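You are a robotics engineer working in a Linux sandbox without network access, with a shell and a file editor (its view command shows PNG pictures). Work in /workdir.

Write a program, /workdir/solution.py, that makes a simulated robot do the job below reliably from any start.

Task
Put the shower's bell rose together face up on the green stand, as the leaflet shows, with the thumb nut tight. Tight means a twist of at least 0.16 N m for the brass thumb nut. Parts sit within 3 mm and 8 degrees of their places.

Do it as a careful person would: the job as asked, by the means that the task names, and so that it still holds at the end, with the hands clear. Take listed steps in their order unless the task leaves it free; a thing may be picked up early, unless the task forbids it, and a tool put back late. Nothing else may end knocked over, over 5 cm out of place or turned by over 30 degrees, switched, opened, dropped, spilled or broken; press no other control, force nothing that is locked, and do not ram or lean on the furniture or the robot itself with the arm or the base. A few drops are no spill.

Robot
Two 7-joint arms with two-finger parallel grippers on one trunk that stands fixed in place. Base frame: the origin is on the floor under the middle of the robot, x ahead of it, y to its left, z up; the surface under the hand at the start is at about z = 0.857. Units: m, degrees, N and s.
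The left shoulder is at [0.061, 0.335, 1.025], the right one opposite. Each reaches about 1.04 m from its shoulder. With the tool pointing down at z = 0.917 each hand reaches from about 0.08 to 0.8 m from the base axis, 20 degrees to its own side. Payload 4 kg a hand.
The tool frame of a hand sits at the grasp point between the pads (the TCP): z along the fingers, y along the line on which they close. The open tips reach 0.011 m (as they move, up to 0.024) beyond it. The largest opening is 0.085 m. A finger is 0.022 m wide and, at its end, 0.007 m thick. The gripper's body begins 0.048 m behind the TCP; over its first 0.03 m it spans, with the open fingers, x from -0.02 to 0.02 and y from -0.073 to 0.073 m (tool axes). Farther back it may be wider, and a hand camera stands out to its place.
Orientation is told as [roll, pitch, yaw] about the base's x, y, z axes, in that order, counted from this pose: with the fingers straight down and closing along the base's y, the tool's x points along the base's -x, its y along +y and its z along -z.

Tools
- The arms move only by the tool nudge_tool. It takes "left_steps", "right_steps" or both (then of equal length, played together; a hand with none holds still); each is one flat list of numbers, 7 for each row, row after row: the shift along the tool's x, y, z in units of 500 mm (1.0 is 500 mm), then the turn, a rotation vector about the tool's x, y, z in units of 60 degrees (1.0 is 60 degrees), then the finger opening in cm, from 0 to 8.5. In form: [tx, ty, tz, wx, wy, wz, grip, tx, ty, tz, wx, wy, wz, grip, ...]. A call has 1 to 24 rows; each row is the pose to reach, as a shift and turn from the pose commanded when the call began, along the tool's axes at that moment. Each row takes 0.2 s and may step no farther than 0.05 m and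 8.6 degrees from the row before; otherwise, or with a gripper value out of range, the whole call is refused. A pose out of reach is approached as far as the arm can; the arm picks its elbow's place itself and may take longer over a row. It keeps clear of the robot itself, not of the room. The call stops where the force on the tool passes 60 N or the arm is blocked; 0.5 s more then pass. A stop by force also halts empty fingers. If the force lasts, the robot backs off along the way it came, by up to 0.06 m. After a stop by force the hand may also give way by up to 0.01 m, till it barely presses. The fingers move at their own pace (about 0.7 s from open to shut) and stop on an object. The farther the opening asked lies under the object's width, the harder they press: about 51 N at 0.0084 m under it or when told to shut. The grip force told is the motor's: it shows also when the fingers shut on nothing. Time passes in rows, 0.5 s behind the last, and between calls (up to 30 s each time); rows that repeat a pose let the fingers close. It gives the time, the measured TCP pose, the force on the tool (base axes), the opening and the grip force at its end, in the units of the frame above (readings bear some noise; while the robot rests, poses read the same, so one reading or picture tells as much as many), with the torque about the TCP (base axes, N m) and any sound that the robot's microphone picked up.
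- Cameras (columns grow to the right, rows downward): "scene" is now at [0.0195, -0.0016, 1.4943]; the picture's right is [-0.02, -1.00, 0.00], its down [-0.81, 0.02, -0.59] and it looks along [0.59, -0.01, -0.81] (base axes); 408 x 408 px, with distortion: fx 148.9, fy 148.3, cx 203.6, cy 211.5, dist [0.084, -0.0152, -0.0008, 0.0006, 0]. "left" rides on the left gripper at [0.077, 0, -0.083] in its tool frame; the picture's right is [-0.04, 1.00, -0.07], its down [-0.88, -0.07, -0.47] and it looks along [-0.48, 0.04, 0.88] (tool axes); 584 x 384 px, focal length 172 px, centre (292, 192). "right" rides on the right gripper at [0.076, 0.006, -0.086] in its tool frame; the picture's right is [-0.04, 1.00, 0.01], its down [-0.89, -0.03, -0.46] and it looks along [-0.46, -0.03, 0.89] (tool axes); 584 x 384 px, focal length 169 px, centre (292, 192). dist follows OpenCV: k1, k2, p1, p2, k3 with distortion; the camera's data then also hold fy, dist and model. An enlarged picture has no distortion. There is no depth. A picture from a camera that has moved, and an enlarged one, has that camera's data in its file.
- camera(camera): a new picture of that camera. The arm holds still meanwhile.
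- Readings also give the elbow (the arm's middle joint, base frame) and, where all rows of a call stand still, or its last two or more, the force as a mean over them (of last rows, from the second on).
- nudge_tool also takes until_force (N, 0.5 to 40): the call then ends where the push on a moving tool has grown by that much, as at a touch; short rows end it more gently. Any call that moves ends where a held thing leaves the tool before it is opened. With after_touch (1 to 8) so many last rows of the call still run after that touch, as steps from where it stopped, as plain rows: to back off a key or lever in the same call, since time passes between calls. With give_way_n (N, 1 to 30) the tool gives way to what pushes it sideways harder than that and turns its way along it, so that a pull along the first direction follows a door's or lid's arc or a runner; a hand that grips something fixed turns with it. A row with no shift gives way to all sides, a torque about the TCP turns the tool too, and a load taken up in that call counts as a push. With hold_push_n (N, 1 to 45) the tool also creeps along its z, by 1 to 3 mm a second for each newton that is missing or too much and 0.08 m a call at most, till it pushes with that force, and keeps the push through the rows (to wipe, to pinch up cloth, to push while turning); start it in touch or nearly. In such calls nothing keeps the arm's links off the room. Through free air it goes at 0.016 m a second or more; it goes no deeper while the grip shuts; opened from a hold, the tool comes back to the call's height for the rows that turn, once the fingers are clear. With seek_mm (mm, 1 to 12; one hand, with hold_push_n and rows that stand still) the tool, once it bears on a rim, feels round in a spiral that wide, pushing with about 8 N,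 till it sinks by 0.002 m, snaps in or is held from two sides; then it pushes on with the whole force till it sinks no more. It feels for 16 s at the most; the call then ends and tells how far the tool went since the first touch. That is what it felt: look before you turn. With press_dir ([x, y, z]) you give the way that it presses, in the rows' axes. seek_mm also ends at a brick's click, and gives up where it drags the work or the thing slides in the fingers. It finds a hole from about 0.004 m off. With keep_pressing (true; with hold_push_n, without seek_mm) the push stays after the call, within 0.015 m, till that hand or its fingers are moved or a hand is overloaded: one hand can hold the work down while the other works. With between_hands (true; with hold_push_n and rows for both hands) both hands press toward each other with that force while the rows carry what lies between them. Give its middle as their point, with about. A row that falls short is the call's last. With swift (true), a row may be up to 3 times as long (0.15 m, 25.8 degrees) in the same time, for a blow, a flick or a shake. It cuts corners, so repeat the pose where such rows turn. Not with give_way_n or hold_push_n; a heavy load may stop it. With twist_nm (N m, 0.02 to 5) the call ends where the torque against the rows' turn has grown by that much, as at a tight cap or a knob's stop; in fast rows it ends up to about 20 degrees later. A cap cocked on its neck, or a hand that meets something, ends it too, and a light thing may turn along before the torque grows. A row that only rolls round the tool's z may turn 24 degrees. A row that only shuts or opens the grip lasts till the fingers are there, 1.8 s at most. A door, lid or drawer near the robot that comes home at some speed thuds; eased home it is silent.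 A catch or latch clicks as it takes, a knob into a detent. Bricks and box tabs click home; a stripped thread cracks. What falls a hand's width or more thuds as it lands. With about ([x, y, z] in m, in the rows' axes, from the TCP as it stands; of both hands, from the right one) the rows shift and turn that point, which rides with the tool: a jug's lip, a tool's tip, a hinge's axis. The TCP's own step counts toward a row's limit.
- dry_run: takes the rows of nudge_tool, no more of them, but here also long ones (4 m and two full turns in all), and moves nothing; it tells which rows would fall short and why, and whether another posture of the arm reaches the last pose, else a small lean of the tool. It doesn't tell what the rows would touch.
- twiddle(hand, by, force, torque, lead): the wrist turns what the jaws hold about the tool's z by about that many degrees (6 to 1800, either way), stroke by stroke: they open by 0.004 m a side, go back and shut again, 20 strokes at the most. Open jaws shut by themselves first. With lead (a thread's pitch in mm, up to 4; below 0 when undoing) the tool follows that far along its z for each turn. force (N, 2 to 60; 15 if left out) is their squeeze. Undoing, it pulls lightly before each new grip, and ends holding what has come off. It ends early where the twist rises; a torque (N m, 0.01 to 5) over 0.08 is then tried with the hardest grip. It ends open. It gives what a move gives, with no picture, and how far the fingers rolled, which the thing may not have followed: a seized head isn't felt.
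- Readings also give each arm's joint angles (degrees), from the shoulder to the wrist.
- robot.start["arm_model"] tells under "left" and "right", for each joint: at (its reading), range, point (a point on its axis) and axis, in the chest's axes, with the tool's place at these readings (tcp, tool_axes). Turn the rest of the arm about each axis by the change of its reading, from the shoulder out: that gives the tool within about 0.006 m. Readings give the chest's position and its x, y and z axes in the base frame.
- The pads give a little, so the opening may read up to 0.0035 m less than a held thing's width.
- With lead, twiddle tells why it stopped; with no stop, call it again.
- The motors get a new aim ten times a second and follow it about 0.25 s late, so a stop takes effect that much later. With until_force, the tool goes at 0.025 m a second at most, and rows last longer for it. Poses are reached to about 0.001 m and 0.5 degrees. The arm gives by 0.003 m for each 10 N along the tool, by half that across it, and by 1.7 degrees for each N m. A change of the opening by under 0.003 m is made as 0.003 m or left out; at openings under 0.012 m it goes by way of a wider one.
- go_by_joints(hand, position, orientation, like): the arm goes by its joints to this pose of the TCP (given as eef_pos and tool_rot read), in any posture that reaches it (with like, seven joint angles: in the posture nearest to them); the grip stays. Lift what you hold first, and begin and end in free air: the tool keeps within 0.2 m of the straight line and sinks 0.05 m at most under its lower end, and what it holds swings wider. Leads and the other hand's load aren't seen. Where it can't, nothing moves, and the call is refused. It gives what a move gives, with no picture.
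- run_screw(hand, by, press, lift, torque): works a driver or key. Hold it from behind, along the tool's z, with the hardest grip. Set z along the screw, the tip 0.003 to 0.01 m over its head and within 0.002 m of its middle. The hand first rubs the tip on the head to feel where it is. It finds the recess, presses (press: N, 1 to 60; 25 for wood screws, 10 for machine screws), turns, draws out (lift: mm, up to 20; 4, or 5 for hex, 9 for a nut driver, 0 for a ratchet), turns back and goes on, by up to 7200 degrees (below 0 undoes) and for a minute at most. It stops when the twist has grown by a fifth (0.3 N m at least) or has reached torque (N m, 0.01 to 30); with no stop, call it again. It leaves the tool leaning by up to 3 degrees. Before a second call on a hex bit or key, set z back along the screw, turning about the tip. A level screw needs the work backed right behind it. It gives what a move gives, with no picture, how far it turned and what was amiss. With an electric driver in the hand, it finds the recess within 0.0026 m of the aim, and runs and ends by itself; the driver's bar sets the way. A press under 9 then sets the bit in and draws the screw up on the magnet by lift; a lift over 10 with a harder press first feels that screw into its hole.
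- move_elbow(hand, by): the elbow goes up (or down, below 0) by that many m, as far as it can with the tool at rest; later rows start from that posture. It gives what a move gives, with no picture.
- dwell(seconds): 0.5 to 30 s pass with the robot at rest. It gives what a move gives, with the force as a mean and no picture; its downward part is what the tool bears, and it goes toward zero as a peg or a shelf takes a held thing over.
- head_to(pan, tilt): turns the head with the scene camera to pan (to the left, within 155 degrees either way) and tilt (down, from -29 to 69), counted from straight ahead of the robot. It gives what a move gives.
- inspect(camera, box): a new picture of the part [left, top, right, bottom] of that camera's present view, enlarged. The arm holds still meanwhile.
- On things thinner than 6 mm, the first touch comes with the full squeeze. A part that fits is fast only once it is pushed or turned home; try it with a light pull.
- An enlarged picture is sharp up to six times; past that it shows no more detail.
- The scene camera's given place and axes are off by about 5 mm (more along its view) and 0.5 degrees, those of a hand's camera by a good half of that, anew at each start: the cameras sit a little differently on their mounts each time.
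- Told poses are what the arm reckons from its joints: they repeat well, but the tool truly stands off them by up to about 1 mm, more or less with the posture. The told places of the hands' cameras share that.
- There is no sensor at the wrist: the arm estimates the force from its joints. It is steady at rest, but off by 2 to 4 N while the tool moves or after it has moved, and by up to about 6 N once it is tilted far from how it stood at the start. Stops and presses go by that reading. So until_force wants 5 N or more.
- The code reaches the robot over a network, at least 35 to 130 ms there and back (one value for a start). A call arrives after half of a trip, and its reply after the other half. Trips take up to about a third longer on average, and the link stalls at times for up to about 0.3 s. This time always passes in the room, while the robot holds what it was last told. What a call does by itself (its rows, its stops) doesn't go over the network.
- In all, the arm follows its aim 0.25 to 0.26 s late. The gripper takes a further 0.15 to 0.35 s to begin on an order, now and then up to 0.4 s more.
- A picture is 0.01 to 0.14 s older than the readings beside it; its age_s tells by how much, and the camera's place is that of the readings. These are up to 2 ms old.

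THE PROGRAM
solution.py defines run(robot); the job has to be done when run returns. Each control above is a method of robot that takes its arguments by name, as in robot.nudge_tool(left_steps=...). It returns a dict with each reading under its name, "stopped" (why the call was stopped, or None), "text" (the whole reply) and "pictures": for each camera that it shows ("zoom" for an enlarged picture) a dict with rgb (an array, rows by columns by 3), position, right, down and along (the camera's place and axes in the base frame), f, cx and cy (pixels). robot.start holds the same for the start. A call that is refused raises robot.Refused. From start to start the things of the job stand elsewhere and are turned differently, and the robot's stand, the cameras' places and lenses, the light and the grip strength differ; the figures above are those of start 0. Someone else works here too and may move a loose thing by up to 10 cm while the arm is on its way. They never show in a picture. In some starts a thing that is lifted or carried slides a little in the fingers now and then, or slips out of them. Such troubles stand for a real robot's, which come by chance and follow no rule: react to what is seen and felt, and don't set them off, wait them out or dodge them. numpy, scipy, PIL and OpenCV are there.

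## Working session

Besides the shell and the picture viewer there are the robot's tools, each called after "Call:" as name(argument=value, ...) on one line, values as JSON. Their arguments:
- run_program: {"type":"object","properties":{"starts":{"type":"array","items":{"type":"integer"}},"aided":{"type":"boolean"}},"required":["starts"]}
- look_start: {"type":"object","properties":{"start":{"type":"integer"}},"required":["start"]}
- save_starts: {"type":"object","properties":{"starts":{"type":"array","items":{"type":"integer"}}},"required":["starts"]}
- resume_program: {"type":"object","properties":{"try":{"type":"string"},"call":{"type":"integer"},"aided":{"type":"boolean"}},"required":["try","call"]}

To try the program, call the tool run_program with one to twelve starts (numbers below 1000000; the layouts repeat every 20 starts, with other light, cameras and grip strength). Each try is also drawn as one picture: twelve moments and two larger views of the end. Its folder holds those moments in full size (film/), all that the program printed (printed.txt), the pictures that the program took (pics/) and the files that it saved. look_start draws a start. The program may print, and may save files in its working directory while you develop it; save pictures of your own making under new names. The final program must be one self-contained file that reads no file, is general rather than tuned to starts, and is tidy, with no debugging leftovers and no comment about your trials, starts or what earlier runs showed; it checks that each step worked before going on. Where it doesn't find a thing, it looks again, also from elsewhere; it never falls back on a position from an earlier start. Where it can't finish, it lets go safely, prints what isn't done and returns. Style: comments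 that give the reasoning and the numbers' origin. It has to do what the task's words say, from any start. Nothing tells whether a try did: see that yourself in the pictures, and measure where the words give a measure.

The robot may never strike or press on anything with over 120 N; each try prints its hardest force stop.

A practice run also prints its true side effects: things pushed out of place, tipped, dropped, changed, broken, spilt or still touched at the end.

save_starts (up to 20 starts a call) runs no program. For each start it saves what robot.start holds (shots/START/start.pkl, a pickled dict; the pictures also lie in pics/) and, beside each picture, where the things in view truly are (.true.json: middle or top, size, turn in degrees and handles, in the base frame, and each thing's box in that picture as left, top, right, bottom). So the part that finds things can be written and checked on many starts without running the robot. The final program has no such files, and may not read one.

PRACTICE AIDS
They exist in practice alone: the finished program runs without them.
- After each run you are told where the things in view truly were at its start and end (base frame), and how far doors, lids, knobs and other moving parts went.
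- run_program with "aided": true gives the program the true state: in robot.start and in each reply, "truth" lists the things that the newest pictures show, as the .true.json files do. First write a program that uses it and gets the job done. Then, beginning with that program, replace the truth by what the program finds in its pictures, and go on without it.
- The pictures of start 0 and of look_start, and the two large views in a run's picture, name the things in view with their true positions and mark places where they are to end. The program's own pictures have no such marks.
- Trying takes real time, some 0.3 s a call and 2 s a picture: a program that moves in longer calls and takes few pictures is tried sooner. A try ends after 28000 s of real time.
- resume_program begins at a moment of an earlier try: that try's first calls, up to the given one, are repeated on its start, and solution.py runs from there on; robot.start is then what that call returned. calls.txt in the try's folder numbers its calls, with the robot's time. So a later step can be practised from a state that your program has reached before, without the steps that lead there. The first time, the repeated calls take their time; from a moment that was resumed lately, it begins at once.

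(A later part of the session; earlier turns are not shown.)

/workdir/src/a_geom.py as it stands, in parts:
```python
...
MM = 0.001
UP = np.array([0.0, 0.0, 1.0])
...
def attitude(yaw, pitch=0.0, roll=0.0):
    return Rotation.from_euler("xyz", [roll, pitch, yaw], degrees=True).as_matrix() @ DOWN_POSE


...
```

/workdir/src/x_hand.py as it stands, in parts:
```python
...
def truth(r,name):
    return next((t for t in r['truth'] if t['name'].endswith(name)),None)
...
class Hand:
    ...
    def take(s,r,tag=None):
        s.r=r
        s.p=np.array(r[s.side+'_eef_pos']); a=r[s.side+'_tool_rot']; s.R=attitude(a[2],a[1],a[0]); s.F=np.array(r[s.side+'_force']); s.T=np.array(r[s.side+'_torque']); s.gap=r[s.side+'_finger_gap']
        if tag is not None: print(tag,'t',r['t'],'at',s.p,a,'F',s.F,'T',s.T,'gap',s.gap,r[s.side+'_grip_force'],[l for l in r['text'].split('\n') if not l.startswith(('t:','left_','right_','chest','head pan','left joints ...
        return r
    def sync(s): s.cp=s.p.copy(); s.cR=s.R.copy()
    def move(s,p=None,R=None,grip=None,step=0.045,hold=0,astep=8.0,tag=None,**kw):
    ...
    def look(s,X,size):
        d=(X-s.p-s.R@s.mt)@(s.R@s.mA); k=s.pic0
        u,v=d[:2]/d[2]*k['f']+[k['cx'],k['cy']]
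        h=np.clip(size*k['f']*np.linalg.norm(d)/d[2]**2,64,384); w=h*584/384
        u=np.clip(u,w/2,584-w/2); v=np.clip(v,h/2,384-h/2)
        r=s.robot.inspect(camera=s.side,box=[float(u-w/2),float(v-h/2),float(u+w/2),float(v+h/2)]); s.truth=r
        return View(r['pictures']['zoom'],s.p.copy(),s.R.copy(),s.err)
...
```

View /workdir/start0/pics/000_scene.png

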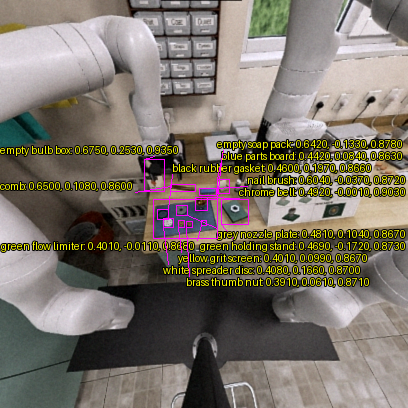

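View /workdir/start0/pics/000_right.png

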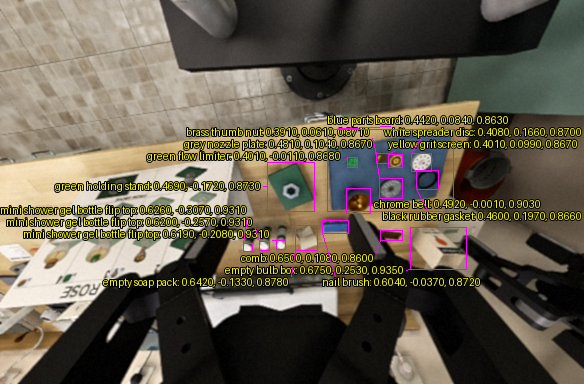

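```bash
cd /workdir && ls runs/014_start0 && tail -n 32 runs/014_start0/calls.txt | cut -c1-200; tail -n 40 runs/014_start0/printed.txt | cut -c1-250; cat shots/0/pics/000_right.true.json | head -c 2500
```

```text
calls.txt
film
film.png
pics
printed.txt
solution.py
126 178.8 s nudge_tool
127 182.1 s nudge_tool
128 182.1 s inspect
129 183.9 s nudge_tool
130 185.4 s nudge_tool
131 185.5 s inspect
132 186.3 s nudge_tool
133 188.8 s nudge_tool
134 191.1 s nudge_tool
135 191.3 s inspect
136 192.3 s nudge_tool
137 193.2 s nudge_tool
138 195.2 s nudge_tool
139 196.6 s nudge_tool
140 197.7 s nudge_tool
141 200.7 s nudge_tool
142 200.8 s inspect
143 200.8 s inspect
144 201.6 s nudge_tool
145 202.6 s nudge_tool
146 204.5 s nudge_tool
147 204.6 s inspect
148 271.8 s twiddle
149 271.8 s inspect
150 332.9 s twiddle
151 332.9 s inspect
152 386.8 s twiddle
153 386.9 s inspect
154 398.4 s twiddle
155 398.5 s inspect
156 400.1 s nudge_tool
157 400.1 s inspect
head pan, tilt: [-1.2, 53.7]
fingers rolled: 451.0
strokes: 5
stopped: the twist at the wrist rose to the torque asked for
the twist at the wrist rose to the torque asked for
twiddle t 398.4 at [ 0.4685 -0.171   0.9824] [-0.3, 1.3, 90.9] F [-1.5 -1.6 -0.5] T [ 0.22 -0.41 -0.12] gap 0.0352 0.0 ['fingers rolled: 3.0', 'strokes: 2', 'stopped: the twist at the wrist rose to the torque asked for']
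   TRUTH nut ([0.469, -0.172, 0.956], -23.0, 0, [0.949, 0.964])
   TRUTH plate ([0.469, -0.172, 0.944], 86.0, 0, [0.94, 0.949])
   TRUTH gasket ([0.468, -0.172, 0.936], 97.0, 0, [0.933, 0.94])
   TRUTH bell ([0.469, -0.172, 0.917], 142.0, 0, [0.877, 0.957])
   TRUTH stand ([0.469, -0.172, 0.873], -157.0, 0, [0.857, 0.889])
  fit nut [ 468.67 -174.89  951.92] tilt [0. 0.] q 0.41 [(48, 0.01)]
t: 398.4
left_eef_pos: [0.4209, 0.4203, 1.15]
left_tool_rot: [0.4, -54.9, -90.4]
left_force: [1.5, 0.6, -0.9]
left_mean force: [1.48, 0.5, -0.94]
left_torque: [-0.12, 0.04, -0.01]
left_finger_gap: 0.0852
left_grip_force: 0.1
left_joint angles: [-56.0, 28.8, -20.5, 75.4, -35.1, 110.0, -57.3]
left_elbow: [0.167, 0.499, 1.395]
right_eef_pos: [0.4685, -0.171, 0.9824]
right_tool_rot: [-0.3, 1.3, 90.9]
right_force: [-1.5, -1.6, -0.5]
right_mean force: [-1.41, -1.45, -0.55]
right_torque: [0.22, -0.41, -0.12]
right_finger_gap: 0.0352
right_grip_force: 0.0
right_joint angles: [50.3, 23.9, 40.9, 93.6, -15.2, 68.5, -95.3]
right_elbow: [0.177, -0.2001, 1.408]
chest position: [-0.0002, -0.0, 1.0249]
chest axes: [[1.0, 0.0, 0.0], [0.0, 1.0, 0.0], [0.0, 0.0, 1.0]]
head pan, tilt: [-1.2, 53.7]
fingers rolled: 3.0
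strokes: 2
stopped: the twist at the wrist rose to the torque asked for
the twist at the wrist rose to the torque asked for
   TRUTH nut ([0.469, -0.172, 0.956], -23.0, 0, [0.949, 0.964])
   TRUTH bell ([0.469, -0.172, 0.917], 142.0, 0, [0.877, 0.957])
{"time_s": 0.0, "things": [{"name": "green holding stand", "centre": [0.469, -0.172, 0.873], "size": [0.12, 0.09, 0.032], "yaw": -157.0, "tilt": 0, "foot_top_z": [0.857, 0.889], "box": [267, 162, 314, 211]}, {"name": "chrome bell", "centre": [0.492, -0.001, 0.903], "size": [0.058, 0.058, 0.08], "yaw": 131.0, "tilt": 0, "foot_top_z": [0.863, 0.943], "box": [346, 188, 370, 213]}, {"name": "green flow limiter", "centre": [0.401, -0.011, 0.868], "size": [0.02, 0.02, 0.01], "yaw": -156.0, "tilt": 0, "foot_top_z": [0.863, 0.873], "box": [347, 157, 357, 167]}, {"name": "yellow grit screen", "centre": [0.401, 0.099, 0.867], "size": [0.029, 0.029, 0.009], "yaw": 52.0, "tilt": 0, "foot_top_z": [0.863, 0.872], "box": [388, 154, 402, 167]}, {"name": "white spreader disc", "centre": [0.408, 0.166, 0.87], "size": [0.042, 0.042, 0.015], "yaw": -47.0, "tilt": 0, "foot_top_z": [0.863, 0.878], "box": [411, 153, 431, 171]}, {"name": "black rubber gasket", "centre": [0.46, 0.197, 0.866], "size": [0.053, 0.053, 0.007], "yaw": 100.0, "tilt": 0, "foot_top_z": [0.863, 0.87], "box": [416, 170, 438, 189]}, {"name": "grey nozzle plate", "centre": [0.481, 0.104, 0.867], "size": [0.058, 0.058, 0.009], "yaw": 40.0, "tilt": 0, "foot_top_z": [0.863, 0.872], "box": [379, 178, 402, 198]}, {"name": "brass thumb nut", "centre": [0.391, 0.061, 0.871], "size": [0.024, 0.024, 0.016], "yaw": 31.0, "tilt": 0, "foot_top_z": [0.863, 0.878], "box": [376, 153, 388, 163]}, {"name": "blue parts board", "centre": [0.442, 0.084, 0.863], "size": [0.3, 0.19, 0.012], "yaw":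 -83.0, "tilt": 0, "foot_top_z": [0.857, 0.869], "box": [327, 129, 453, 211]}, {"name": "comb", "centre": [0.65, 0.108, 0.86], "size": [0.15, 0.03, 0.006], "yaw": -102.0, "tilt": 180, "foot_top_z": [0.857, 0.863], "box": [380, 230, 402, 240]}, {"name": "empty bulb box", "centre": [0.675, 0.253, 0.935], "size": [0.062, 0.082, 0.156], "yaw": -94.0, "tilt": 0, "foot_top_z": [0.857, 1.013], "box": [410, 227, 466, 269]}, {"name": "nail brush", "centre": [0.604, -0.037, 0.872], "size": [0.09, 0.032, 0.03], "yaw": 90.0, "tilt": 0, "foot_top_z": [0.857, 0.887], "box": [322, 220, 348, 233]}, {"name": "mini shower gel bottle flip top", "centre": [0.619, -0.208, 0.931], "moves": "turns", "axis": [-0.08, 1.0, 0.0], "pivot": [0.632, -0.207, 0.927], "now": -0.0, "shut_open": [0.0, 150.0], "box": [276, 240, 285, 249]}, {"name": "mini shower gel bottle flip top", "centre": [0.62, -0.257, 0.931], "moves": "turns", "axis": [-0.08, 1.0, 0.0], "pivot": [0.63
```

```bash
cd /workdir && cat mk.sh && cat > e12.py <<'EOF'
def run(robot):
    H=Hand(robot,'right'); B=np.array([0.46875,-0.1725,0.8775])
    def rep(tag):
        H.look(B+UP*0.07,0.16)
        g=lambda n: truth(H.truth,n)
        print(tag,'nut-bell',(g('nut')['yaw']-g('bell')['yaw'])%360,'nut',g('nut')['foot_top_z'],'bell',g('bell')['yaw'],'stand',g('stand') and (g('stand')['yaw'],g('stand')['centre']))
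    rep('start')
    for tq in (0.16,0.16,0.22,0.22,0.22,0.3,0.3,0.4,0.4,0.5,0.6,0.8,1.0,1.4):
        r=H.take(robot.twiddle(hand='right',by=90,force=15,torque=tq,lead=1.0),'tw %.2f'%tq); H.sync(); rep(tq); print('   ',r['stopped'])
EOF
./mk.sh e12.py
```

```text
#!/bin/bash
cat src/a_geom.py src/x_fit.py src/x_hand.py $1 > solution.py
```

Call:
resume_program(try="014_start0", call=152, aided=true)

```text
start 0: the program ran to its end; ended at 590 s after 30 calls; force stops 0; side effects: none; picture: runs/015_start0/film.png
truly, at the start (base frame, m): green holding stand middle [0.469, -0.172, 0.873], turned -157.0 degrees; chrome bell middle [0.492, -0.001, 0.903], turned 131.0 degrees; green flow limiter middle [0.401, -0.011, 0.868], turned -156.0 degrees; yellow grit screen middle [0.401, 0.099, 0.867], turned 52.0 degrees; white spreader disc middle [0.408, 0.166, 0.87], turned -47.0 degrees; black rubber gasket middle [0.46, 0.197, 0.866], turned 100.0 degrees; grey nozzle plate middle [0.481, 0.104, 0.867], turned 40.0 degrees; brass thumb nut middle [0.391, 0.061, 0.871], turned 31.0 degrees; blue parts board middle [0.442, 0.084, 0.863], turned -83.0 degrees; comb middle [0.65, 0.108, 0.86], turned -102.0 degrees; empty bulb box middle [0.675, 0.253, 0.935], turned -94.0 degrees; nail brush middle [0.604, -0.037, 0.872], turned 90.0 degrees; mini shower gel bottle flip top middle [0.619, -0.208, 0.931], turned to -0.0 degrees (shut 0.0, open 150.0); mini shower gel bottle flip top middle [0.62, -0.257, 0.931], turned to -0.0 degrees (shut 0.0, open 150.0); empty soap pack middle [0.642, -0.133, 0.878], turned -65.0 degrees; mini shower gel bottle flip top middle [0.626, -0.307, 0.931], turned to -0.0 degrees (shut 0.0, open 150.0)
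truly, at the end (base frame, m): green holding stand middle [0.469, -0.167, 0.873], turned 80.0 degrees; chrome bell middle [0.469, -0.167, 0.917], turned 15.0 degrees; grey nozzle plate middle [0.469, -0.168, 0.944], turned -47.0 degrees; brass thumb nut middle [0.469, -0.167, 0.956], turned 146.0 degrees; mini shower gel bottle flip top middle [0.619, -0.208, 0.931], turned to -0.0 degrees (shut 0.0, open 150.0); mini shower gel bottle middle [0.619, -0.208, 0.891], turned -85.0 degrees; mini shower gel bottle middle [0.621, -0.257, 0.891], turned -85.0 degrees; empty soap pack middle [0.642, -0.133, 0.878], turned -65.0 degrees; nail brush middle [0.604, -0.037, 0.872], turned 90.0 degrees; blue parts board middle [0.442, 0.084, 0.863], turned -83.0 degrees; boxed guest soap middle [0.632, -0.382, 0.865], turned -88.0 degrees; teal guest towel middle [0.568, 0.691, 1.289], its own corners [[0.607, 0.554, 1.169], [0.574, 0.807, 1.178], [0.546, 0.822, 1.17], [0.559, 0.566, 1.179]], 14% lying open; left top bench drawer middle [0.533, -0.013, 0.685], slid to 0.0 (shut 0.0, open 0.4); bell rose leaflet middle [0.492, -0.513, 0.99], turned -83.0 degrees; boxed guest soap middle [0.638, -0.452, 0.865], turned -80.0 degrees; comb middle [0.65, 0.108, 0.86], turned -102.0 degrees
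truly, parts that move: mini shower gel bottle flip top turns from 0 (shut) to 150 (open) degrees: -0 at the start, -0 to -0 on the way, -0 at the end; mini shower gel bottle flip top turns from 0 (shut) to 150 (open) degrees: -0 at the start, -0 to -0 on the way, -0 at the end; mini shower gel bottle flip top turns from 0 (shut) to 150 (open) degrees: -0 at the start, -0 to -0 on the way, -0 at the end; left top bench drawer slides from 0 (shut) to 400 (open) mm: 0 at the start, 0 to 0 on the way, 0 at the end; mini shower gel bottle flip top turns from 0 (shut) to 150 (open) degrees: -0 at the start, -0 to -0 on the way, -0 at the end
he wrist rose to the torque asked for
tw 0.30 t 471.0 at [ 0.4705 -0.1711  0.9838] [0.3, 0.1, 36.5] F [-0.8 -1.   0.5] T [-0.18 -0.16 -0.15] gap 0.0348 0.0 ['fingers rolled: 2.0', 'strokes: 2', 'stopped: the twist at the wrist rose to the torque asked for']
0.3 nut-bell 158.0 nut [0.949, 0.964] bell 135.0 stand (-162.0, [0.468, -0.172, 0.873])
    the twist at the wrist rose to the torque asked for
tw 0.40 t 482.8 at [ 0.4703 -0.1712  0.9838] [0.3, 0.1, 27.6] F [-0.7  0.6 -0.3] T [-0.2  -0.16 -0.08] gap 0.0348 0.2 ['fingers rolled: 2.0', 'strokes: 2', 'stopped: the twist at the wrist rose to the torque asked for']
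0.4 nut-bell 155.0 nut [0.949, 0.964] bell 130.0 stand (-168.0, [0.468, -0.172, 0.873])
    the twist at the wrist rose to the torque asked for
tw 0.40 t 495.0 at [ 0.4698 -0.1712  0.9839] [0.5, 0.1, 16.8] F [-1.1 -0.5  0.4] T [ 0.14 -0.3  -0.1 ] gap 0.0352 0.1 ['fingers rolled: 3.0', 'strokes: 2', 'stopped: the twist at the wrist rose to the torque asked for']
0.4 nut-bell 153.0 nut [0.949, 0.964] bell 122.0 stand (-174.0, [0.467, -0.171, 0.873])
    the twist at the wrist rose to the torque asked for
tw 0.50 t 507.1 at [ 0.4695 -0.1714  0.9839] [0.7, 0.0, 7.8] F [-1.3  0.4  0. ] T [ 0.01 -0.21 -0.09] gap 0.0352 0.1 ['fingers rolled: 2.0', 'strokes: 2', 'stopped: the twist at the wrist rose to the torque asked for']
0.5 nut-bell 151.0 nut [0.949, 0.964] bell 115.0 stand (178.0, [0.467, -0.171, 0.873])
    the twist at the wrist rose to the torque asked for
tw 0.60 t 531.8 at [ 0.4704 -0.1708  0.9844] [0.6, -0.2, 20.9] F [-0.8  0.6  0.2] T [-0.09 -0.29 -0.25] gap 0.0348 0.0 ['fingers rolled: 90.0', 'strokes: 2']
0.6 nut-bell 146.0 nut [0.949, 0.964] bell 79.0 stand (144.0, [0.469, -0.17, 0.873])
    None
tw 0.80 t 547.8 at [ 0.4712 -0.1705  0.9854] [0.9, 0.0, -7.7] F [-1.8  0.4  0.5] T [-0.19 -0.23 -0.2 ] gap 0.0352 0.0 ['fingers rolled: 90.0', 'strokes: 2']
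0.8 nut-bell 143.0 nut [0.949, 0.964] bell 62.0 stand (127.0, [0.469, -0.169, 0.873])
    None
tw 1.00 t 576.0 at [ 0.4722 -0.1688  0.9848] [0.6, -0.5, 23.0] F [-0.8  0.9  0.3] T [-0.14 -0.22 -0.01] gap 0.0348 0.0 ['fingers rolled: 90.0', 'strokes: 2']
1.0 nut-bell 133.0 nut [0.949, 0.964] bell 32.0 stand (97.0, [0.469, -0.169, 0.873])
    None
tw 1.40 t 590.3 at [ 0.4713 -0.1682  0.985 ] [0.9, -0.3, -6.3] F [-1.6  0.6 -0.8] T [-0.2  -0.27 -0.24] gap 0.0352 0.0 ['fingers rolled: 90.0', 'strokes: 2']
1.4 nut-bell 131.0 nut [0.949, 0.964] bell 15.0 stand (80.0, [0.469, -0.167, 0.873])
    None
```

```bash
cd /workdir && cut -c1-260 runs/015_start0/printed.txt | head -30
```

```text
start nut-bell 209.0 nut [0.949, 0.964] bell 141.0 stand (-157.0, [0.469, -0.172, 0.873])
tw 0.16 t 398.6 at [ 0.4688 -0.1707  0.9834] [-0.3, 0.7, 91.8] F [-1.2 -1.4 -0.4] T [-0.05 -0.24 -0.12] gap 0.0352 0.0 ['fingers rolled: 2.0', 'strokes: 2', 'stopped: the twist at the wrist rose to the torque asked for']
0.16 nut-bell 201.0 nut [0.949, 0.964] bell 142.0 stand (-157.0, [0.469, -0.172, 0.873])
    the twist at the wrist rose to the torque asked for
tw 0.16 t 410.5 at [ 0.4693 -0.1709  0.9836] [-0.3, 0.7, 81.2] F [-0.7  0.6 -0.2] T [-0.26 -0.01  0.01] gap 0.0348 0.0 ['fingers rolled: 2.0', 'strokes: 2', 'stopped: the twist at the wrist rose to the torque asked for']
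0.16 nut-bell 193.0 nut [0.949, 0.964] bell 141.0 stand (-157.0, [0.469, -0.172, 0.873])
    the twist at the wrist rose to the torque asked for
tw 0.22 t 422.6 at [ 0.4697 -0.1708  0.9837] [-0.2, 0.5, 71.4] F [-2.1  0.7 -0.3] T [-0.18 -0.46  0.05] gap 0.0348 0.1 ['fingers rolled: 2.0', 'strokes: 2', 'stopped: the twist at the wrist rose to the torque asked for']
0.22 nut-bell 185.0 nut [0.949, 0.964] bell 140.0 stand (-157.0, [0.469, -0.172, 0.873])
    the twist at the wrist rose to the torque asked for
tw 0.22 t 435.3 at [ 0.4697 -0.1709  0.9837] [-0.1, 0.5, 62.1] F [-1.9  1.8  0. ] T [-0.44 -0.24 -0.27] gap 0.0348 0.1 ['fingers rolled: 2.0', 'strokes: 2', 'stopped: the twist at the wrist rose to the torque asked for']
0.22 nut-bell 176.0 nut [0.949, 0.964] bell 140.0 stand (-157.0, [0.469, -0.172, 0.873])
    the twist at the wrist rose to the torque asked for
tw 0.22 t 446.8 at [ 0.47   -0.1709  0.9838] [0.0, 0.3, 53.0] F [-2.  -0.8  0.5] T [ 0.08 -0.27 -0.04] gap 0.0348 0.0 ['fingers rolled: 2.0', 'strokes: 2', 'stopped: the twist at the wrist rose to the torque asked for']
0.22 nut-bell 168.0 nut [0.949, 0.964] bell 140.0 stand (-157.0, [0.469, -0.172, 0.873])
    the twist at the wrist rose to the torque asked for
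tw 0.30 t 458.9 at [ 0.4705 -0.171   0.9838] [0.1, 0.1, 44.2] F [-1.4  0.6  0.4] T [-0.21 -0.17  0.  ] gap 0.0348 0.2 ['fingers rolled: 2.0', 'strokes: 2', 'stopped: the twist at the wrist rose to the torque asked for']
0.3 nut-bell 162.0 nut [0.949, 0.964] bell 139.0 stand (-158.0, [0.469, -0.172, 0.873])
    the twist at the wrist rose to the torque asked for
tw 0.30 t 471.0 at [ 0.4705 -0.1711  0.9838] [0.3, 0.1, 36.5] F [-0.8 -1.   0.5] T [-0.18 -0.16 -0.15] gap 0.0348 0.0 ['fingers rolled: 2.0', 'strokes: 2', 'stopped: the twist at the wrist rose to the torque asked for']
0.3 nut-bell 158.0 nut [0.949, 0.964] bell 135.0 stand (-162.0, [0.468, -0.172, 0.873])
    the twist at the wrist rose to the torque asked for
tw 0.40 t 482.8 at [ 0.4703 -0.1712  0.9838] [0.3, 0.1, 27.6] F [-0.7  0.6 -0.3] T [-0.2  -0.16 -0.08] gap 0.0348 0.2 ['fingers rolled: 2.0', 'strokes: 2', 'stopped: the twist at the wrist rose to the torque asked for']
0.4 nut-bell 155.0 nut [0.949, 0.964] bell 130.0 stand (-168.0, [0.468, -0.172, 0.873])
    the twist at the wrist rose to the torque asked for
tw 0.40 t 495.0 at [ 0.4698 -0.1712  0.9839] [0.5, 0.1, 16.8] F [-1.1 -0.5  0.4] T [ 0.14 -0.3  -0.1 ] gap 0.0352 0.1 ['fingers rolled: 3.0', 'strokes: 2', 'stopped: the twist at the wrist rose to the torque asked for']
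0.4 nut-bell 153.0 nut [0.949, 0.964] bell 122.0 stand (-174.0, [0.467, -0.171, 0.873])
    the twist at the wrist rose to the torque asked for
tw 0.50 t 507.1 at [ 0.4695 -0.1714  0.9839] [0.7, 0.0, 7.8] F [-1.3  0.4  0. ] T [ 0.01 -0.21 -0.09] gap 0.0352 0.1 ['fingers rolled: 2.0', 'strokes: 2', 'stopped: the twist at the wrist rose to the torque asked for']
0.5 nut-bell 151.0 nut [0.949, 0.964] bell 115.0 stand (178.0, [0.467, -0.171, 0.873])
```

```bash
cd /workdir && cat > e13.py <<'EOF'
def run(robot):
    L=Hand(robot,'left'); H=Hand(robot,'right'); D=[]
    L.move([L.cp[0],L.cp[1],max(L.cp[2],1.17)]); L.move([0.28,0.42,1.2],attitude(30))
    H.move([H.cp[0],H.cp[1],max(H.cp[2],1.17)]); H.move([0.40,-0.10,1.17],attitude(-10),hold=2,tag='survey')
    def snap(tag,box):
        r=robot.inspect(camera='right',box=[float(b) for b in box]); D.append(dict(tag=tag,pic=r['pictures']['zoom'],p=H.p.copy(),R=H.R.copy(),truth=r['truth'])); return r
    T=snap('wide',[100,0,484,252])
    for i in range(2):
        for j in range(2): snap('tile',[110+i*182,5+j*110,292+i*182,125+j*110])
    def pos(n):
        t=truth(T,n) or truth(robot.start,n); return np.r_[t['centre'][:2],t['foot_top_z'][0]]
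    def look(tag,X,size):
        v=H.look(X,size); D.append(dict(tag=tag,pic=H.truth['pictures']['zoom'],p=H.p.copy(),R=H.R.copy(),truth=H.truth['truth']))
    S=pos('stand')+UP*0.032
    for yaw,dx,h in ((-20,0.06,0.10),(-20,0.06,0.045),(-20,-0.02,0.04),(-100,0,0.10),(-180,0.06,0.045),(-180,-0.02,0.04)):
        R=attitude(yaw); H.move(S+[0,0,h]-R[:,0]*dx,R,hold=3); look('hex',S,0.06)
    H.move([H.cp[0],H.cp[1],1.02])
    for k,(n,d,h) in enumerate((('bell',59,0.12),('limiter',22,.105),('screen',30,.105),('disc',44,.105),('gasket',54,.105),('plate',59,.105),('nut',24,.105))):
        X=pos(n); R=attitude(-60-25*k); H.move(X+UP*h,R,grip=min(8.5,d/10+1) if n!='gasket' else 8.5,hold=3)
        look(n,X+UP*(0.06 if n=='bell' else 0.005),d*MM+0.06)
    pickle.dump(D,open('D.pkl','wb'))
EOF
./mk.sh e13.py
```

```text
(no output)
```

Call:
run_program(starts=[20,21,22,23,24,25,26,27,28,29], aided=true)

```text
start 20: the program ran to its end; ended at 42 s after 36 calls; force stops 0; side effects: none; picture: runs/016_start20/film.png
truly, at the start (base frame, m): green holding stand middle [0.469, -0.172, 0.873], turned -157.0 degrees; chrome bell middle [0.492, -0.001, 0.903], turned 131.0 degrees; green flow limiter middle [0.401, -0.011, 0.868], turned -156.0 degrees; yellow grit screen middle [0.401, 0.099, 0.867], turned 52.0 degrees; white spreader disc middle [0.408, 0.166, 0.87], turned -47.0 degrees; black rubber gasket middle [0.46, 0.197, 0.866], turned 100.0 degrees; grey nozzle plate middle [0.481, 0.104, 0.867], turned 40.0 degrees; brass thumb nut middle [0.391, 0.061, 0.871], turned 31.0 degrees; blue parts board middle [0.442, 0.084, 0.863], turned -83.0 degrees; mini shower gel bottle flip top middle [0.619, -0.208, 0.931], turned to -0.0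 degrees (shut 0.0, open 150.0); mini shower gel bottle flip top middle [0.62, -0.257, 0.931], turned to -0.0 degrees (shut 0.0, open 150.0); mini shower gel bottle flip top middle [0.626, -0.307, 0.931], turned to -0.0 degrees (shut 0.0, open 150.0); mini shower gel bottle middle [0.619, -0.208, 0.891], turned -85.0 degrees; comb middle [0.65, 0.108, 0.86], turned -102.0 degrees; empty bulb box middle [0.675, 0.253, 0.935], turned -94.0 degrees; mini shower gel bottle middle [0.621, -0.257, 0.891], turned -85.0 degrees
truly, at the end (base frame, m): green holding stand middle [0.469, -0.172, 0.873], turned -157.0 degrees; chrome bell middle [0.492, -0.001, 0.903], turned 131.0 degrees; green flow limiter middle [0.401, -0.011, 0.868], turned -156.0 degrees; yellow grit screen middle [0.401, 0.099, 0.867], turned 52.0 degrees; white spreader disc middle [0.408, 0.166, 0.87], turned -47.0 degrees; black rubber gasket middle [0.46, 0.197, 0.866], turned 100.0 degrees; grey nozzle plate middle [0.481, 0.104, 0.867], turned 40.0 degrees; brass thumb nut middle [0.391, 0.061, 0.871], turned 31.0 degrees; blue parts board middle [0.442, 0.084, 0.863], turned -83.0 degrees; nail brush middle [0.604, -0.037, 0.872], turned 90.0 degrees; comb middle [0.65, 0.108, 0.86], turned -102.0 degrees; left top bench drawer middle [0.533, -0.013, 0.685], slid to 0.0 (shut 0.0, open 0.4); empty soap pack middle [0.642, -0.133, 0.878], turned -65.0 degrees; empty bulb box middle [0.675, 0.253, 0.935], turned -94.0 degrees; mini shower gel bottle flip top middle [0.619, -0.208, 0.931], turned to -0.0 degrees (shut 0.0, open 150.0); mini shower gel bottle middle [0.619, -0.208, 0.891], turned -85.0 degrees
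truly, parts that move: mini shower gel bottle flip top turns from 0 (shut) to 150 (open) degrees: -0 at the start, -0 to -0 on the way, -0 at the end; mini shower gel bottle flip top turns from 0 (shut) to 150 (open) degrees: -0 at the start, -0 to -0 on the way, -0 at the end; mini shower gel bottle flip top turns from 0 (shut) to 150 (open) degrees: -0 at the start, -0 to -0 on the way, -0 at the end; left top bench drawer slides from 0 (shut) to 400 (open) mm: 0 at the start, 0 to 0 on the way, 0 at the end; mini shower gel bottle flip top turns from 0 (shut) to 150 (open) degrees: -0 at the start, -0 to -0 on the way, -0 at the end
survey t 6.8 at [ 0.4001 -0.0994  1.1697] [-0.1, 0.1, -9.9] F [-0.7  0.8  0.9] T [-0.04 -0.06  0.01] gap 0.0851 0.0 []

start 21: the program ran to its end; ended at 39 s after 36 calls; force stops 0; side effects: none; picture: runs/016_start21/film.png
truly, at the start (base frame, m): green holding stand middle [0.351, -0.135, 0.881], turned -10.0 degrees; chrome bell middle [0.369, 0.007, 0.911], turned -112.0 degrees; green flow limiter middle [0.291, 0.008, 0.876], turned -58.0 degrees; yellow grit screen middle [0.262, 0.118, 0.876], turned -128.0 degrees; white spreader disc middle [0.277, 0.171, 0.879], turned -169.0 degrees; black rubber gasket middle [0.344, 0.2, 0.875], turned -174.0 degrees; grey nozzle plate middle [0.338, 0.089, 0.876], turned 51.0 degrees; brass thumb nut middle [0.262, 0.074, 0.879], turned -16.0 degrees; comb middle [0.488, 0.17, 0.868], turned 100.0 degrees; empty bulb box middle [0.554, 0.302, 0.943], turned -93.0 degrees; mini shower gel bottle flip top middle [0.511, -0.161, 0.94], turned to -0.0 degrees (shut 0.0, open 150.0); blue parts board middle [0.317, 0.09, 0.871], turned -82.0 degrees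; mini shower gel bottle flip top middle [0.514, -0.21, 0.94], turned to -0.0 degrees (shut 0.0, open 150.0); nail brush middle [0.492, 0.01, 0.88], turned 91.0 degrees; mini shower gel bottle middle [0.512, -0.161, 0.9], turned -84.0 degrees; mini shower gel bottle flip top middle [0.521, -0.259, 0.94], turned to -0.0 degrees (shut 0.0, open 150.0)
truly, at the end (base frame, m): green holding stand middle [0.351, -0.135, 0.881], turned -10.0 degrees; chrome bell middle [0.369, 0.007, 0.911], turned -112.0 degrees; green flow limiter middle [0.291, 0.008, 0.876], turned -58.0 degrees; yellow grit screen middle [0.262, 0.118, 0.876], turned -128.0 degrees; white spreader disc middle [0.277, 0.171, 0.879], turned -169.0 degrees; black rubber gasket middle [0.344, 0.2, 0.875], turned -174.0 degrees; grey nozzle plate middle [0.338, 0.089, 0.876], turned 51.0 degrees; brass thumb nut middle [0.262, 0.074, 0.879], turned -16.0 degrees; blue parts board middle [0.317, 0.09, 0.871], turned -82.0 degrees; nail brush middle [0.492, 0.01, 0.88], turned 91.0 degrees; comb middle [0.488, 0.17, 0.868], turned 100.0 degrees; left top bench drawer middle [0.42, 0.032, 0.693], slid to 0.0 (shut 0.0, open 0.4); empty soap pack middle [0.533, -0.084, 0.887], turned -64.0 degrees; mini shower gel bottle flip top middle [0.511, -0.161, 0.94], turned to -0.0 degrees (shut 0.0, open 150.0); mini shower gel bottle middle [0.512, -0.161, 0.9], turned -84.0 degrees; teal guest towel middle [0.436, 0.737, 1.298], its own corners [[0.479, 0.601, 1.178], [0.438, 0.853, 1.186], [0.41, 0.868, 1.179], [0.43, 0.612, 1.188]], 14% lying open
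truly, parts that move: mini shower gel bottle flip top turns from 0 (shut) to 150 (open) degrees: -0 at the start, -0 to -0 on the way, -0 at the end; mini shower gel bottle flip top turns from 0 (shut) to 150 (open) degrees: -0 at the start, -0 to -0 on the way, -0 at the end; mini shower gel bottle flip top turns from 0 (shut) to 150 (open) degrees: -0 at the start, -0 to -0 on the way, -0 at the end; left top bench drawer slides from 0 (shut) to 400 (open) mm: 0 at the start, 0 to 0 on the way, 0 at the end; mini shower gel bottle flip top turns from 0 (shut) to 150 (open) degrees: -0 at the start, -0 to -0 on the way, -0 at the end
survey t 5.7 at [ 0.4    -0.0997  1.1698] [-0.1, 0.0, -9.8] F [ 0.5 -1.1 -0.1] T [0.18 0.11 0.1 ] gap 0.0852 0.0 []

start 22: the program ran to its end; ended at 42 s after 36 calls; force stops 0; side effects: none; picture: runs/016_start22/film.png
truly, at the start (base frame, m): green holding stand middle [0.484, -0.233, 0.881], turned -33.0 degrees; chrome bell middle [0.495, -0.065, 0.911], turned -33.0 degrees; green flow limiter middle [0.386, -0.089, 0.876], turned -16.0 degrees; yellow grit screen middle [0.371, 0.044, 0.876], turned -12.0 degrees; white spreader disc middle [0.39, 0.117, 0.879], turned -14.0 degrees; black rubber gasket middle [0.499, 0.015, 0.875], turned -82.0 degrees; grey nozzle plate middle [0.48, 0.092, 0.876], turned 45.0 degrees; brass thumb nut middle [0.395, -0.041, 0.879], turned 106.0 degrees; blue parts board middle [0.449, 0.022, 0.871], turned -86.0 degrees; empty bulb box middle [0.679, 0.153, 0.943], turned -97.0 degrees; mini shower gel bottle flip top middle [0.602, -0.305, 0.94], turned to -0.0 degrees (shut 0.0, open 150.0); mini shower gel bottle flip top middle [0.602, -0.354, 0.94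], turned to -0.0 degrees (shut 0.0, open 150.0); comb middle [0.627, 0.016, 0.868], turned 105.0 degrees; mini shower gel bottle middle [0.603, -0.305, 0.9], turned -88.0 degrees; mini shower gel bottle flip top middle [0.606, -0.404, 0.94], turned to -0.0 degrees (shut 0.0, open 150.0); mini shower gel bottle middle [0.603, -0.354, 0.9], turned -88.0 degrees
truly, at the end (base frame, m): green holding stand middle [0.484, -0.233, 0.881], turned -33.0 degrees; chrome bell middle [0.495, -0.065, 0.911], turned -33.0 degrees; green flow limiter middle [0.386, -0.089, 0.876], turned -16.0 degrees; yellow grit screen middle [0.371, 0.044, 0.876], turned -12.0 degrees; white spreader disc middle [0.39, 0.117, 0.879], turned -14.0 degrees; black rubber gasket middle [0.499, 0.015, 0.875], turned -82.0 degrees; grey nozzle plate middle [0.48, 0.092, 0.876], turned 45.0 degrees; brass thumb nut middle [0.395, -0.041, 0.879], turned 106.0 degrees; blue parts board middle [0.449, 0.022, 0.871], turned -86.0 degrees; nail brush middle [0.595, -0.134, 0.88], turned 87.0 degrees; comb middle [0.627, 0.016, 0.868], turned 105.0 degrees; empty soap pack middle [0.63, -0.23, 0.887], turned -68.0 degrees; left top bench drawer middle [0.525, -0.106, 0.693], slid to 0.0 (shut 0.0, open 0.4); mini shower gel bottle flip top middle [0.602, -0.305, 0.94], turned to -0.0 degrees (shut 0.0, open 150.0); empty bulb box middle [0.679, 0.153, 0.943], turned -97.0 degrees; mini shower gel bottle middle [0.603, -0.305, 0.9], turned -88.0 degrees
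truly, parts that move: mini shower gel bottle flip top turns from 0 (shut) to 150 (open) degrees: -0 at the start, -0 to -0 on the way, -0 at the end; mini shower gel bottle flip top turns from 0 (shut) to 150 (open) degrees: -0 at the start, -0 to -0 on the way, -0 at the end; mini shower gel bottle flip top turns from 0 (shut) to 150 (open) degrees: -0 at the start, -0 to -0 on the way, -0 at the end; mini shower gel bottle flip top turns from 0 (shut) to 150 (open) degrees: -0 at the start, -0 to -0 on the way, -0 at the end; left top bench drawer slides from 0 (shut) to 400 (open) mm: 0 at the start, 0 to 0 on the way, 0 at the end
survey t 6.5 at [ 0.4    -0.0997  1.1696] [0.1, 0.2, -10.0] F [ 0.1 -1.7 -1.9] T [ 0.3  -0.06 -0.11] gap 0.0853 0.1 []

start 23: the program ran to its end; ended at 38 s after 36 calls; force stops 0; side effects: none; picture: runs/016_start23/film.png
truly, at the start (base frame, m): green holding stand middle [0.472, -0.181, 0.867], turned 179.0 degrees; chrome bell middle [0.441, -0.022, 0.897], turned -80.0 degrees; green flow limiter middle [0.353, -0.02, 0.862], turned -84.0 degrees; yellow grit screen middle [0.364, 0.094, 0.862], turned 107.0 degrees; white spreader disc middle [0.358, 0.152, 0.865], turned 37.0 degrees; black rubber gasket middle [0.443, 0.059, 0.861], turned -39.0 degrees; grey nozzle plate middle [0.434, 0.136, 0.862], turned -137.0 degrees; brass thumb nut middle [0.358, 0.019, 0.865], turned -25.0 degrees; mini shower gel bottle flip top middle [0.564, -0.214, 0.926], turned to -0.0 degrees (shut 0.0, open 150.0); mini shower gel bottle flip top middle [0.562, -0.263, 0.926], turned to -0.0 degrees (shut 0.0, open 150.0); blue parts board middle [0.397, 0.066, 0.857], turned -87.0 degrees; mini shower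 gel bottle flip top middle [0.563, -0.313, 0.926], turned to -0.0 degrees (shut 0.0, open 150.0); mini shower gel bottle middle [0.565, -0.214, 0.886], turned -90.0 degrees; mini shower gel bottle middle [0.563, -0.263, 0.886], turned -90.0 degrees; mini shower gel bottle middle [0.564, -0.313, 0.886], turned -90.0 degrees; nail brush middle [0.564, -0.042, 0.866], turned 85.0 degrees
truly, at the end (base frame, m): green holding stand middle [0.472, -0.181, 0.867], turned 179.0 degrees; chrome bell middle [0.441, -0.022, 0.897], turned -80.0 degrees; green flow limiter middle [0.353, -0.02, 0.862], turned -84.0 degrees; yellow grit screen middle [0.364, 0.094, 0.862], turned 107.0 degrees; white spreader disc middle [0.358, 0.152, 0.865], turned 37.0 degrees; black rubber gasket middle [0.443, 0.059, 0.861], turned -39.0 degrees; grey nozzle plate middle [0.434, 0.136, 0.862], turned -137.0 degrees; brass thumb nut middle [0.358, 0.019, 0.865], turned -25.0 degrees; blue parts board middle [0.397, 0.066, 0.857], turned -87.0 degrees; nail brush middle [0.564, -0.042, 0.866], turned 85.0 degrees; comb middle [0.579, 0.117, 0.854], turned 94.0 degrees; empty soap pack middle [0.595, -0.141, 0.873], turned -70.0 degrees; mini shower gel bottle flip top middle [0.564, -0.214, 0.926], turned to -0.0 degrees (shut 0.0, open 150.0); left top bench drawer middle [0.495, -0.012, 0.679], slid to 0.0 (shut 0.0, open 0.4); mini shower gel bottle middle [0.565, -0.214, 0.886], turned -90.0 degrees; mini shower gel bottle flip top middle [0.562, -0.263, 0.926], turned to -0.0 degrees (shut 0.0, open 150.0)
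truly, parts that move: mini shower gel bottle flip top turns from 0 (shut) to 150 (open) degrees: -0 at the start, -0 to -0 on the way, -0 at the end; mini shower gel bottle flip top turns from 0 (shut) to 150 (open) degrees: -0 at the start, -0 to -0 on the way, -0 at the end; mini shower gel bottle flip top turns from 0 (shut) to 150 (open) degrees: -0 at the start, -0 to -0 on the way, -0 at the end; left top bench drawer slides from 0 (shut) to 400 (open) mm: 0 at the start, 0 to 0 on the way, 0 at the end; mini shower gel bottle flip top turns from 0 (shut) to 150 (open) degrees: -0 at the start, -0 to -0 on the way, -0 at the end
survey t 5.7 at [ 0.4001 -0.0998  1.1701] [-0.1, 0.2, -9.9] F [-0.8 -1.2 -1.2] T [ 0.03 -0.08  0.08] gap 0.0851 0.1 []

start 24: the program ran to its end; ended at 41 s after 36 calls; force stops 0; side effects: none; picture: runs/016_start24/film.png
truly, at the start (base frame, m): green holding stand middle [0.477, -0.193, 0.878], turned 96.0 degrees; chrome bell middle [0.464, 0.02, 0.908], turned -71.0 degrees; green flow limiter middle [0.367, -0.021, 0.873], turned -65.0 degrees; yellow grit screen middle [0.332, 0.111, 0.873], turned 30.0 degrees; white spreader disc middle [0.318, 0.176, 0.876], turned 64.0 degrees; black rubber gasket middle [0.401, 0.203, 0.872], turned -45.0 degrees; grey nozzle plate middle [0.432, 0.131, 0.873], turned -117.0 degrees; brass thumb nut middle [0.371, 0.06, 0.876], turned 87.0 degrees; mini shower gel bottle flip top middle [0.582, -0.198, 0.936], turned to -0.0 degrees (shut 0.0, open 150.0); mini shower gel bottle flip top middle [0.584, -0.247, 0.936], turned to -0.0 degrees (shut 0.0, open 150.0); mini shower gel bottle flip top middle [0.589, -0.296, 0.936], turned to -0.0 degrees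 (shut 0.0, open 150.0); blue parts board middle [0.405, 0.099, 0.868], turned -77.0 degrees; mini shower gel bottle middle [0.583, -0.198, 0.897], turned -86.0 degrees; mini shower gel bottle middle [0.585, -0.247, 0.897], turned -86.0 degrees; mini shower gel bottle middle [0.59, -0.296, 0.897], turned -86.0 degrees; comb middle [0.572, 0.134, 0.865], turned 98.0 degrees
truly, at the end (base frame, m): green holding stand middle [0.477, -0.193, 0.878], turned 96.0 degrees; chrome bell middle [0.464, 0.02, 0.908], turned -71.0 degrees; green flow limiter middle [0.367, -0.021, 0.873], turned -65.0 degrees; yellow grit screen middle [0.332, 0.111, 0.873], turned 30.0 degrees; white spreader disc middle [0.318, 0.176, 0.876], turned 64.0 degrees; black rubber gasket middle [0.401, 0.203, 0.872], turned -45.0 degrees; grey nozzle plate middle [0.432, 0.131, 0.873], turned -117.0 degrees; brass thumb nut middle [0.371, 0.06, 0.876], turned 87.0 degrees; blue parts board middle [0.405, 0.099, 0.868], turned -77.0 degrees; nail brush middle [0.569, -0.027, 0.877], turned 89.0 degrees; comb middle [0.572, 0.134, 0.865], turned 98.0 degrees; empty soap pack middle [0.607, -0.122, 0.883], turned -66.0 degrees; left top bench drawer middle [0.498, -0.002, 0.69], slid to 0.0 (shut 0.0, open 0.4); mini shower gel bottle flip top middle [0.582, -0.198, 0.936], turned to -0.0 degrees (shut 0.0, open 150.0); empty bulb box middle [0.643, 0.263, 0.94], turned -95.0 degrees; mini shower gel bottle middle [0.583, -0.198, 0.897], turned -86.0 degrees
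truly, parts that move: mini shower gel bottle flip top turns from 0 (shut) to 150 (open) degrees: -0 at the start, -0 to -0 on the way, -0 at the end; mini shower gel bottle flip top turns from 0 (shut) to 150 (open) degrees: -0 at the start, -0 to -0 on the way, -0 at the end; mini shower gel bottle flip top turns from 0 (shut) to 150 (open) degrees: -0 at the start, -0 to -0 on the way, -0 at the end; left top bench drawer slides from 0 (shut) to 400 (open) mm: 0 at the start, 0 to 0 on the way, 0 at the end; mini shower gel bottle flip top turns from 0 (shut) to 150 (open) degrees: -0 at the start, -0 to -0 on the way, -0 at the end
survey t 6.4 at [ 0.4001 -0.0999  1.17  ] [0.0, 0.0, -9.9] F [-2.2  0.2 -0.5] T [-0.18 -0.43  0.05] gap 0.0853 0.1 []

start 25: the program ran to its end; ended at 32 s after 36 calls; force stops 0; side effects: none; picture: runs/016_start25/film.png
truly, at the start (base frame, m): green holding stand middle [0.357, -0.354, 0.885], turned 83.0 degrees; chrome bell middle [0.351, -0.212, 0.915], turned -70.0 degrees; green flow limiter middle [0.265, -0.226, 0.88], turned -46.0 degrees; yellow grit screen middle [0.271, -0.067, 0.879], turned -128.0 degrees; white spreader disc middle [0.284, -0.006, 0.882], turned 170.0 degrees; black rubber gasket middle [0.345, -0.042, 0.878], turned 180.0 degrees; grey nozzle plate middle [0.327, -0.117, 0.879], turned 10.0 degrees; brass thumb nut middle [0.269, -0.165, 0.883], turned 59.0 degrees; empty bulb box middle [0.596, 0.071, 0.947], turned -103.0 degrees; comb middle [0.508, -0.048, 0.872], turned 90.0 degrees; mini shower gel bottle flip top middle [0.468, -0.426, 0.943], turned to -0.0 degrees (shut 0.0, open 150.0); mini shower gel bottle flip top middle [0.466, -0.476, 0.943],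 turned to -0.0 degrees (shut 0.0, open 150.0); mini shower gel bottle flip top middle [0.473, -0.377, 0.943], turned to -0.0 degrees (shut 0.0, open 150.0); mini shower gel bottle middle [0.468, -0.426, 0.903], turned -94.0 degrees; mini shower gel bottle middle [0.467, -0.476, 0.903], turned -94.0 degrees; bell rose leaflet middle [0.307, -0.654, 1.001], turned -92.0 degrees
truly, at the end (base frame, m): green holding stand middle [0.357, -0.354, 0.885], turned 83.0 degrees; chrome bell middle [0.351, -0.212, 0.915], turned -70.0 degrees; green flow limiter middle [0.265, -0.226, 0.88], turned -46.0 degrees; yellow grit screen middle [0.271, -0.067, 0.879], turned -128.0 degrees; white spreader disc middle [0.284, -0.006, 0.882], turned 170.0 degrees; black rubber gasket middle [0.345, -0.042, 0.878], turned 180.0 degrees; grey nozzle plate middle [0.327, -0.117, 0.879], turned 10.0 degrees; brass thumb nut middle [0.269, -0.165, 0.883], turned 59.0 degrees; blue parts board middle [0.318, -0.119, 0.875], turned -94.0 degrees; mini shower gel bottle flip top middle [0.473, -0.377, 0.943], turned to -0.0 degrees (shut 0.0, open 150.0); mini shower gel bottle middle [0.474, -0.377, 0.903], turned -94.0 degrees; empty soap pack middle [0.508, -0.306, 0.89], turned -74.0 degrees; nail brush middle [0.521, -0.2, 0.884], turned 63.0 degrees; mini shower gel bottle flip top middle [0.468, -0.426, 0.943], turned to -0.0 degrees (shut 0.0, open 150.0); mini shower gel bottle middle [0.468, -0.426, 0.903], turned -94.0 degrees; mini shower gel bottle flip top middle [0.466, -0.476, 0.943], turned to -0.0 degrees (shut 0.0, open 150.0)
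truly, parts that move: mini shower gel bottle flip top turns from 0 (shut) to 150 (open) degrees: -0 at the start, -0 to -0 on the way, -0 at the end; mini shower gel bottle flip top turns from 0 (shut) to 150 (open) degrees: -0 at the start, -0 to -0 on the way, -0 at the end; mini shower gel bottle flip top turns from 0 (shut) to 150 (open) degrees: -0 at the start, -0 to -0 on the way, -0 at the end
6, 7 at its end (1 is at the shoulder); short by 0.005 m and 7.0 degrees)']
!! t 20.8 at [ 0.3508 -0.3554  0.9917] [0.5, 0.1, -89.4] F [ 0.5  3.6 -0.6] T [-0.51  0.08 -0.04] gap 0.0851 0.1 ['right hand out of reach, approached as far as the arm can: row 1 (row 1: joint 6, 7 at its end (1 is at the shoulder); short by 0.005 m and 7.0 degrees)']
!! t 21.7 at [ 0.3507 -0.3564  0.9999] [0.5, 0.1, -89.4] F [-0.1  1.6 -0.8] T [-0.21  0.03 -0.11] gap 0.0851 0.1 ['right hand out of reach, approached as far as the arm can: row 1 (row 1: joint 6, 7 at its end (1 is at the shoulder); short by 0.02 m and 0.0 degrees)']
!! t 23.1 at [ 0.3488 -0.2493  0.9957] [0.5, -0.1, -67.1] F [ 0.7  0.9 -0.2] T [-0.09  0.07 -0.12] gap 0.0692 0.0 ['right hand out of reach, approached as far as the arm can: row 4 (row 4: joint 6, 7 at its end (1 is at the shoulder); short by 0.037 m and 7.0 degrees)']
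!! t 24.5 at [ 0.3443 -0.2497  0.9946] [0.5, -0.1, -67.7] F [ 2.1 -0.3 -0.6] T [ 0.12  0.31 -0.13] gap 0.0323 0.0 ['right hand out of reach, approached as far as the arm can: row 1 (row 1: joint 6, 7 at its end (1 is at the shoulder); short by 0.024 m and 5.0 degrees)']
!! t 26.0 at [ 0.343  -0.2492  0.9937] [0.5, -0.1, -67.7] F [ 1.9 -0.3 -1.4] T [ 0.1   0.25 -0.07] gap 0.0403 0.0 ['right hand out of reach, approached as far as the arm can: row 1 (row 1: joint 6, 7 at its end (1 is at the shoulder); short by 0.032 m and 7.0 degrees)']
!! t 27.4 at [ 0.3421 -0.2488  0.9937] [0.5, -0.1, -68.2] F [2.4 0.6 1. ] T [-0.02  0.32 -0.11] gap 0.0543 0.1 ['right hand out of reach, approached as far as the arm can: row 1 (row 1: joint 6, 7 at its end (1 is at the shoulder); short by 0.028 m and 7.0 degrees)']
!! t 28.8 at [ 0.3421 -0.2488  0.9938] [0.5, -0.1, -68.2] F [2.4 0.6 0.9] T [-0.01  0.32 -0.11] gap 0.0851 0.1 ['right hand out of reach, approached as far as the arm can: row 1 (row 1: joint 6, 7 at its end (1 is at the shoulder); short by 0.017 m and 8.0 degrees)']
!! t 30.4 at [ 0.3414 -0.2495  0.9936] [0.5, -0.1, -68.2] F [2.4 1.4 1.5] T [-0.1   0.35 -0.05] gap 0.0692 0.1 ['right hand out of reach, approached as far as the arm can: row 1 (row 1: joint 6, 7 at its end (1 is at the shoulder); short by 0.009 m and 7.0 degrees)']
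!! t 32.0 at [ 0.3401 -0.2501  0.9928] [0.5, -0.1, -68.7] F [2.3 1.6 0.1] T [-0.13  0.37 -0.14] gap 0.0346 0.1 ['right hand out of reach, approached as far as the arm can: row 1 (row 1: joint 6, 7 at its end (1 is at the shoulder); short by 0.006 m and 8.0 degrees)']

start 26: the program ran to its end; ended at 39 s after 36 calls; force stops 0; side effects: none; picture: runs/016_start26/film.png
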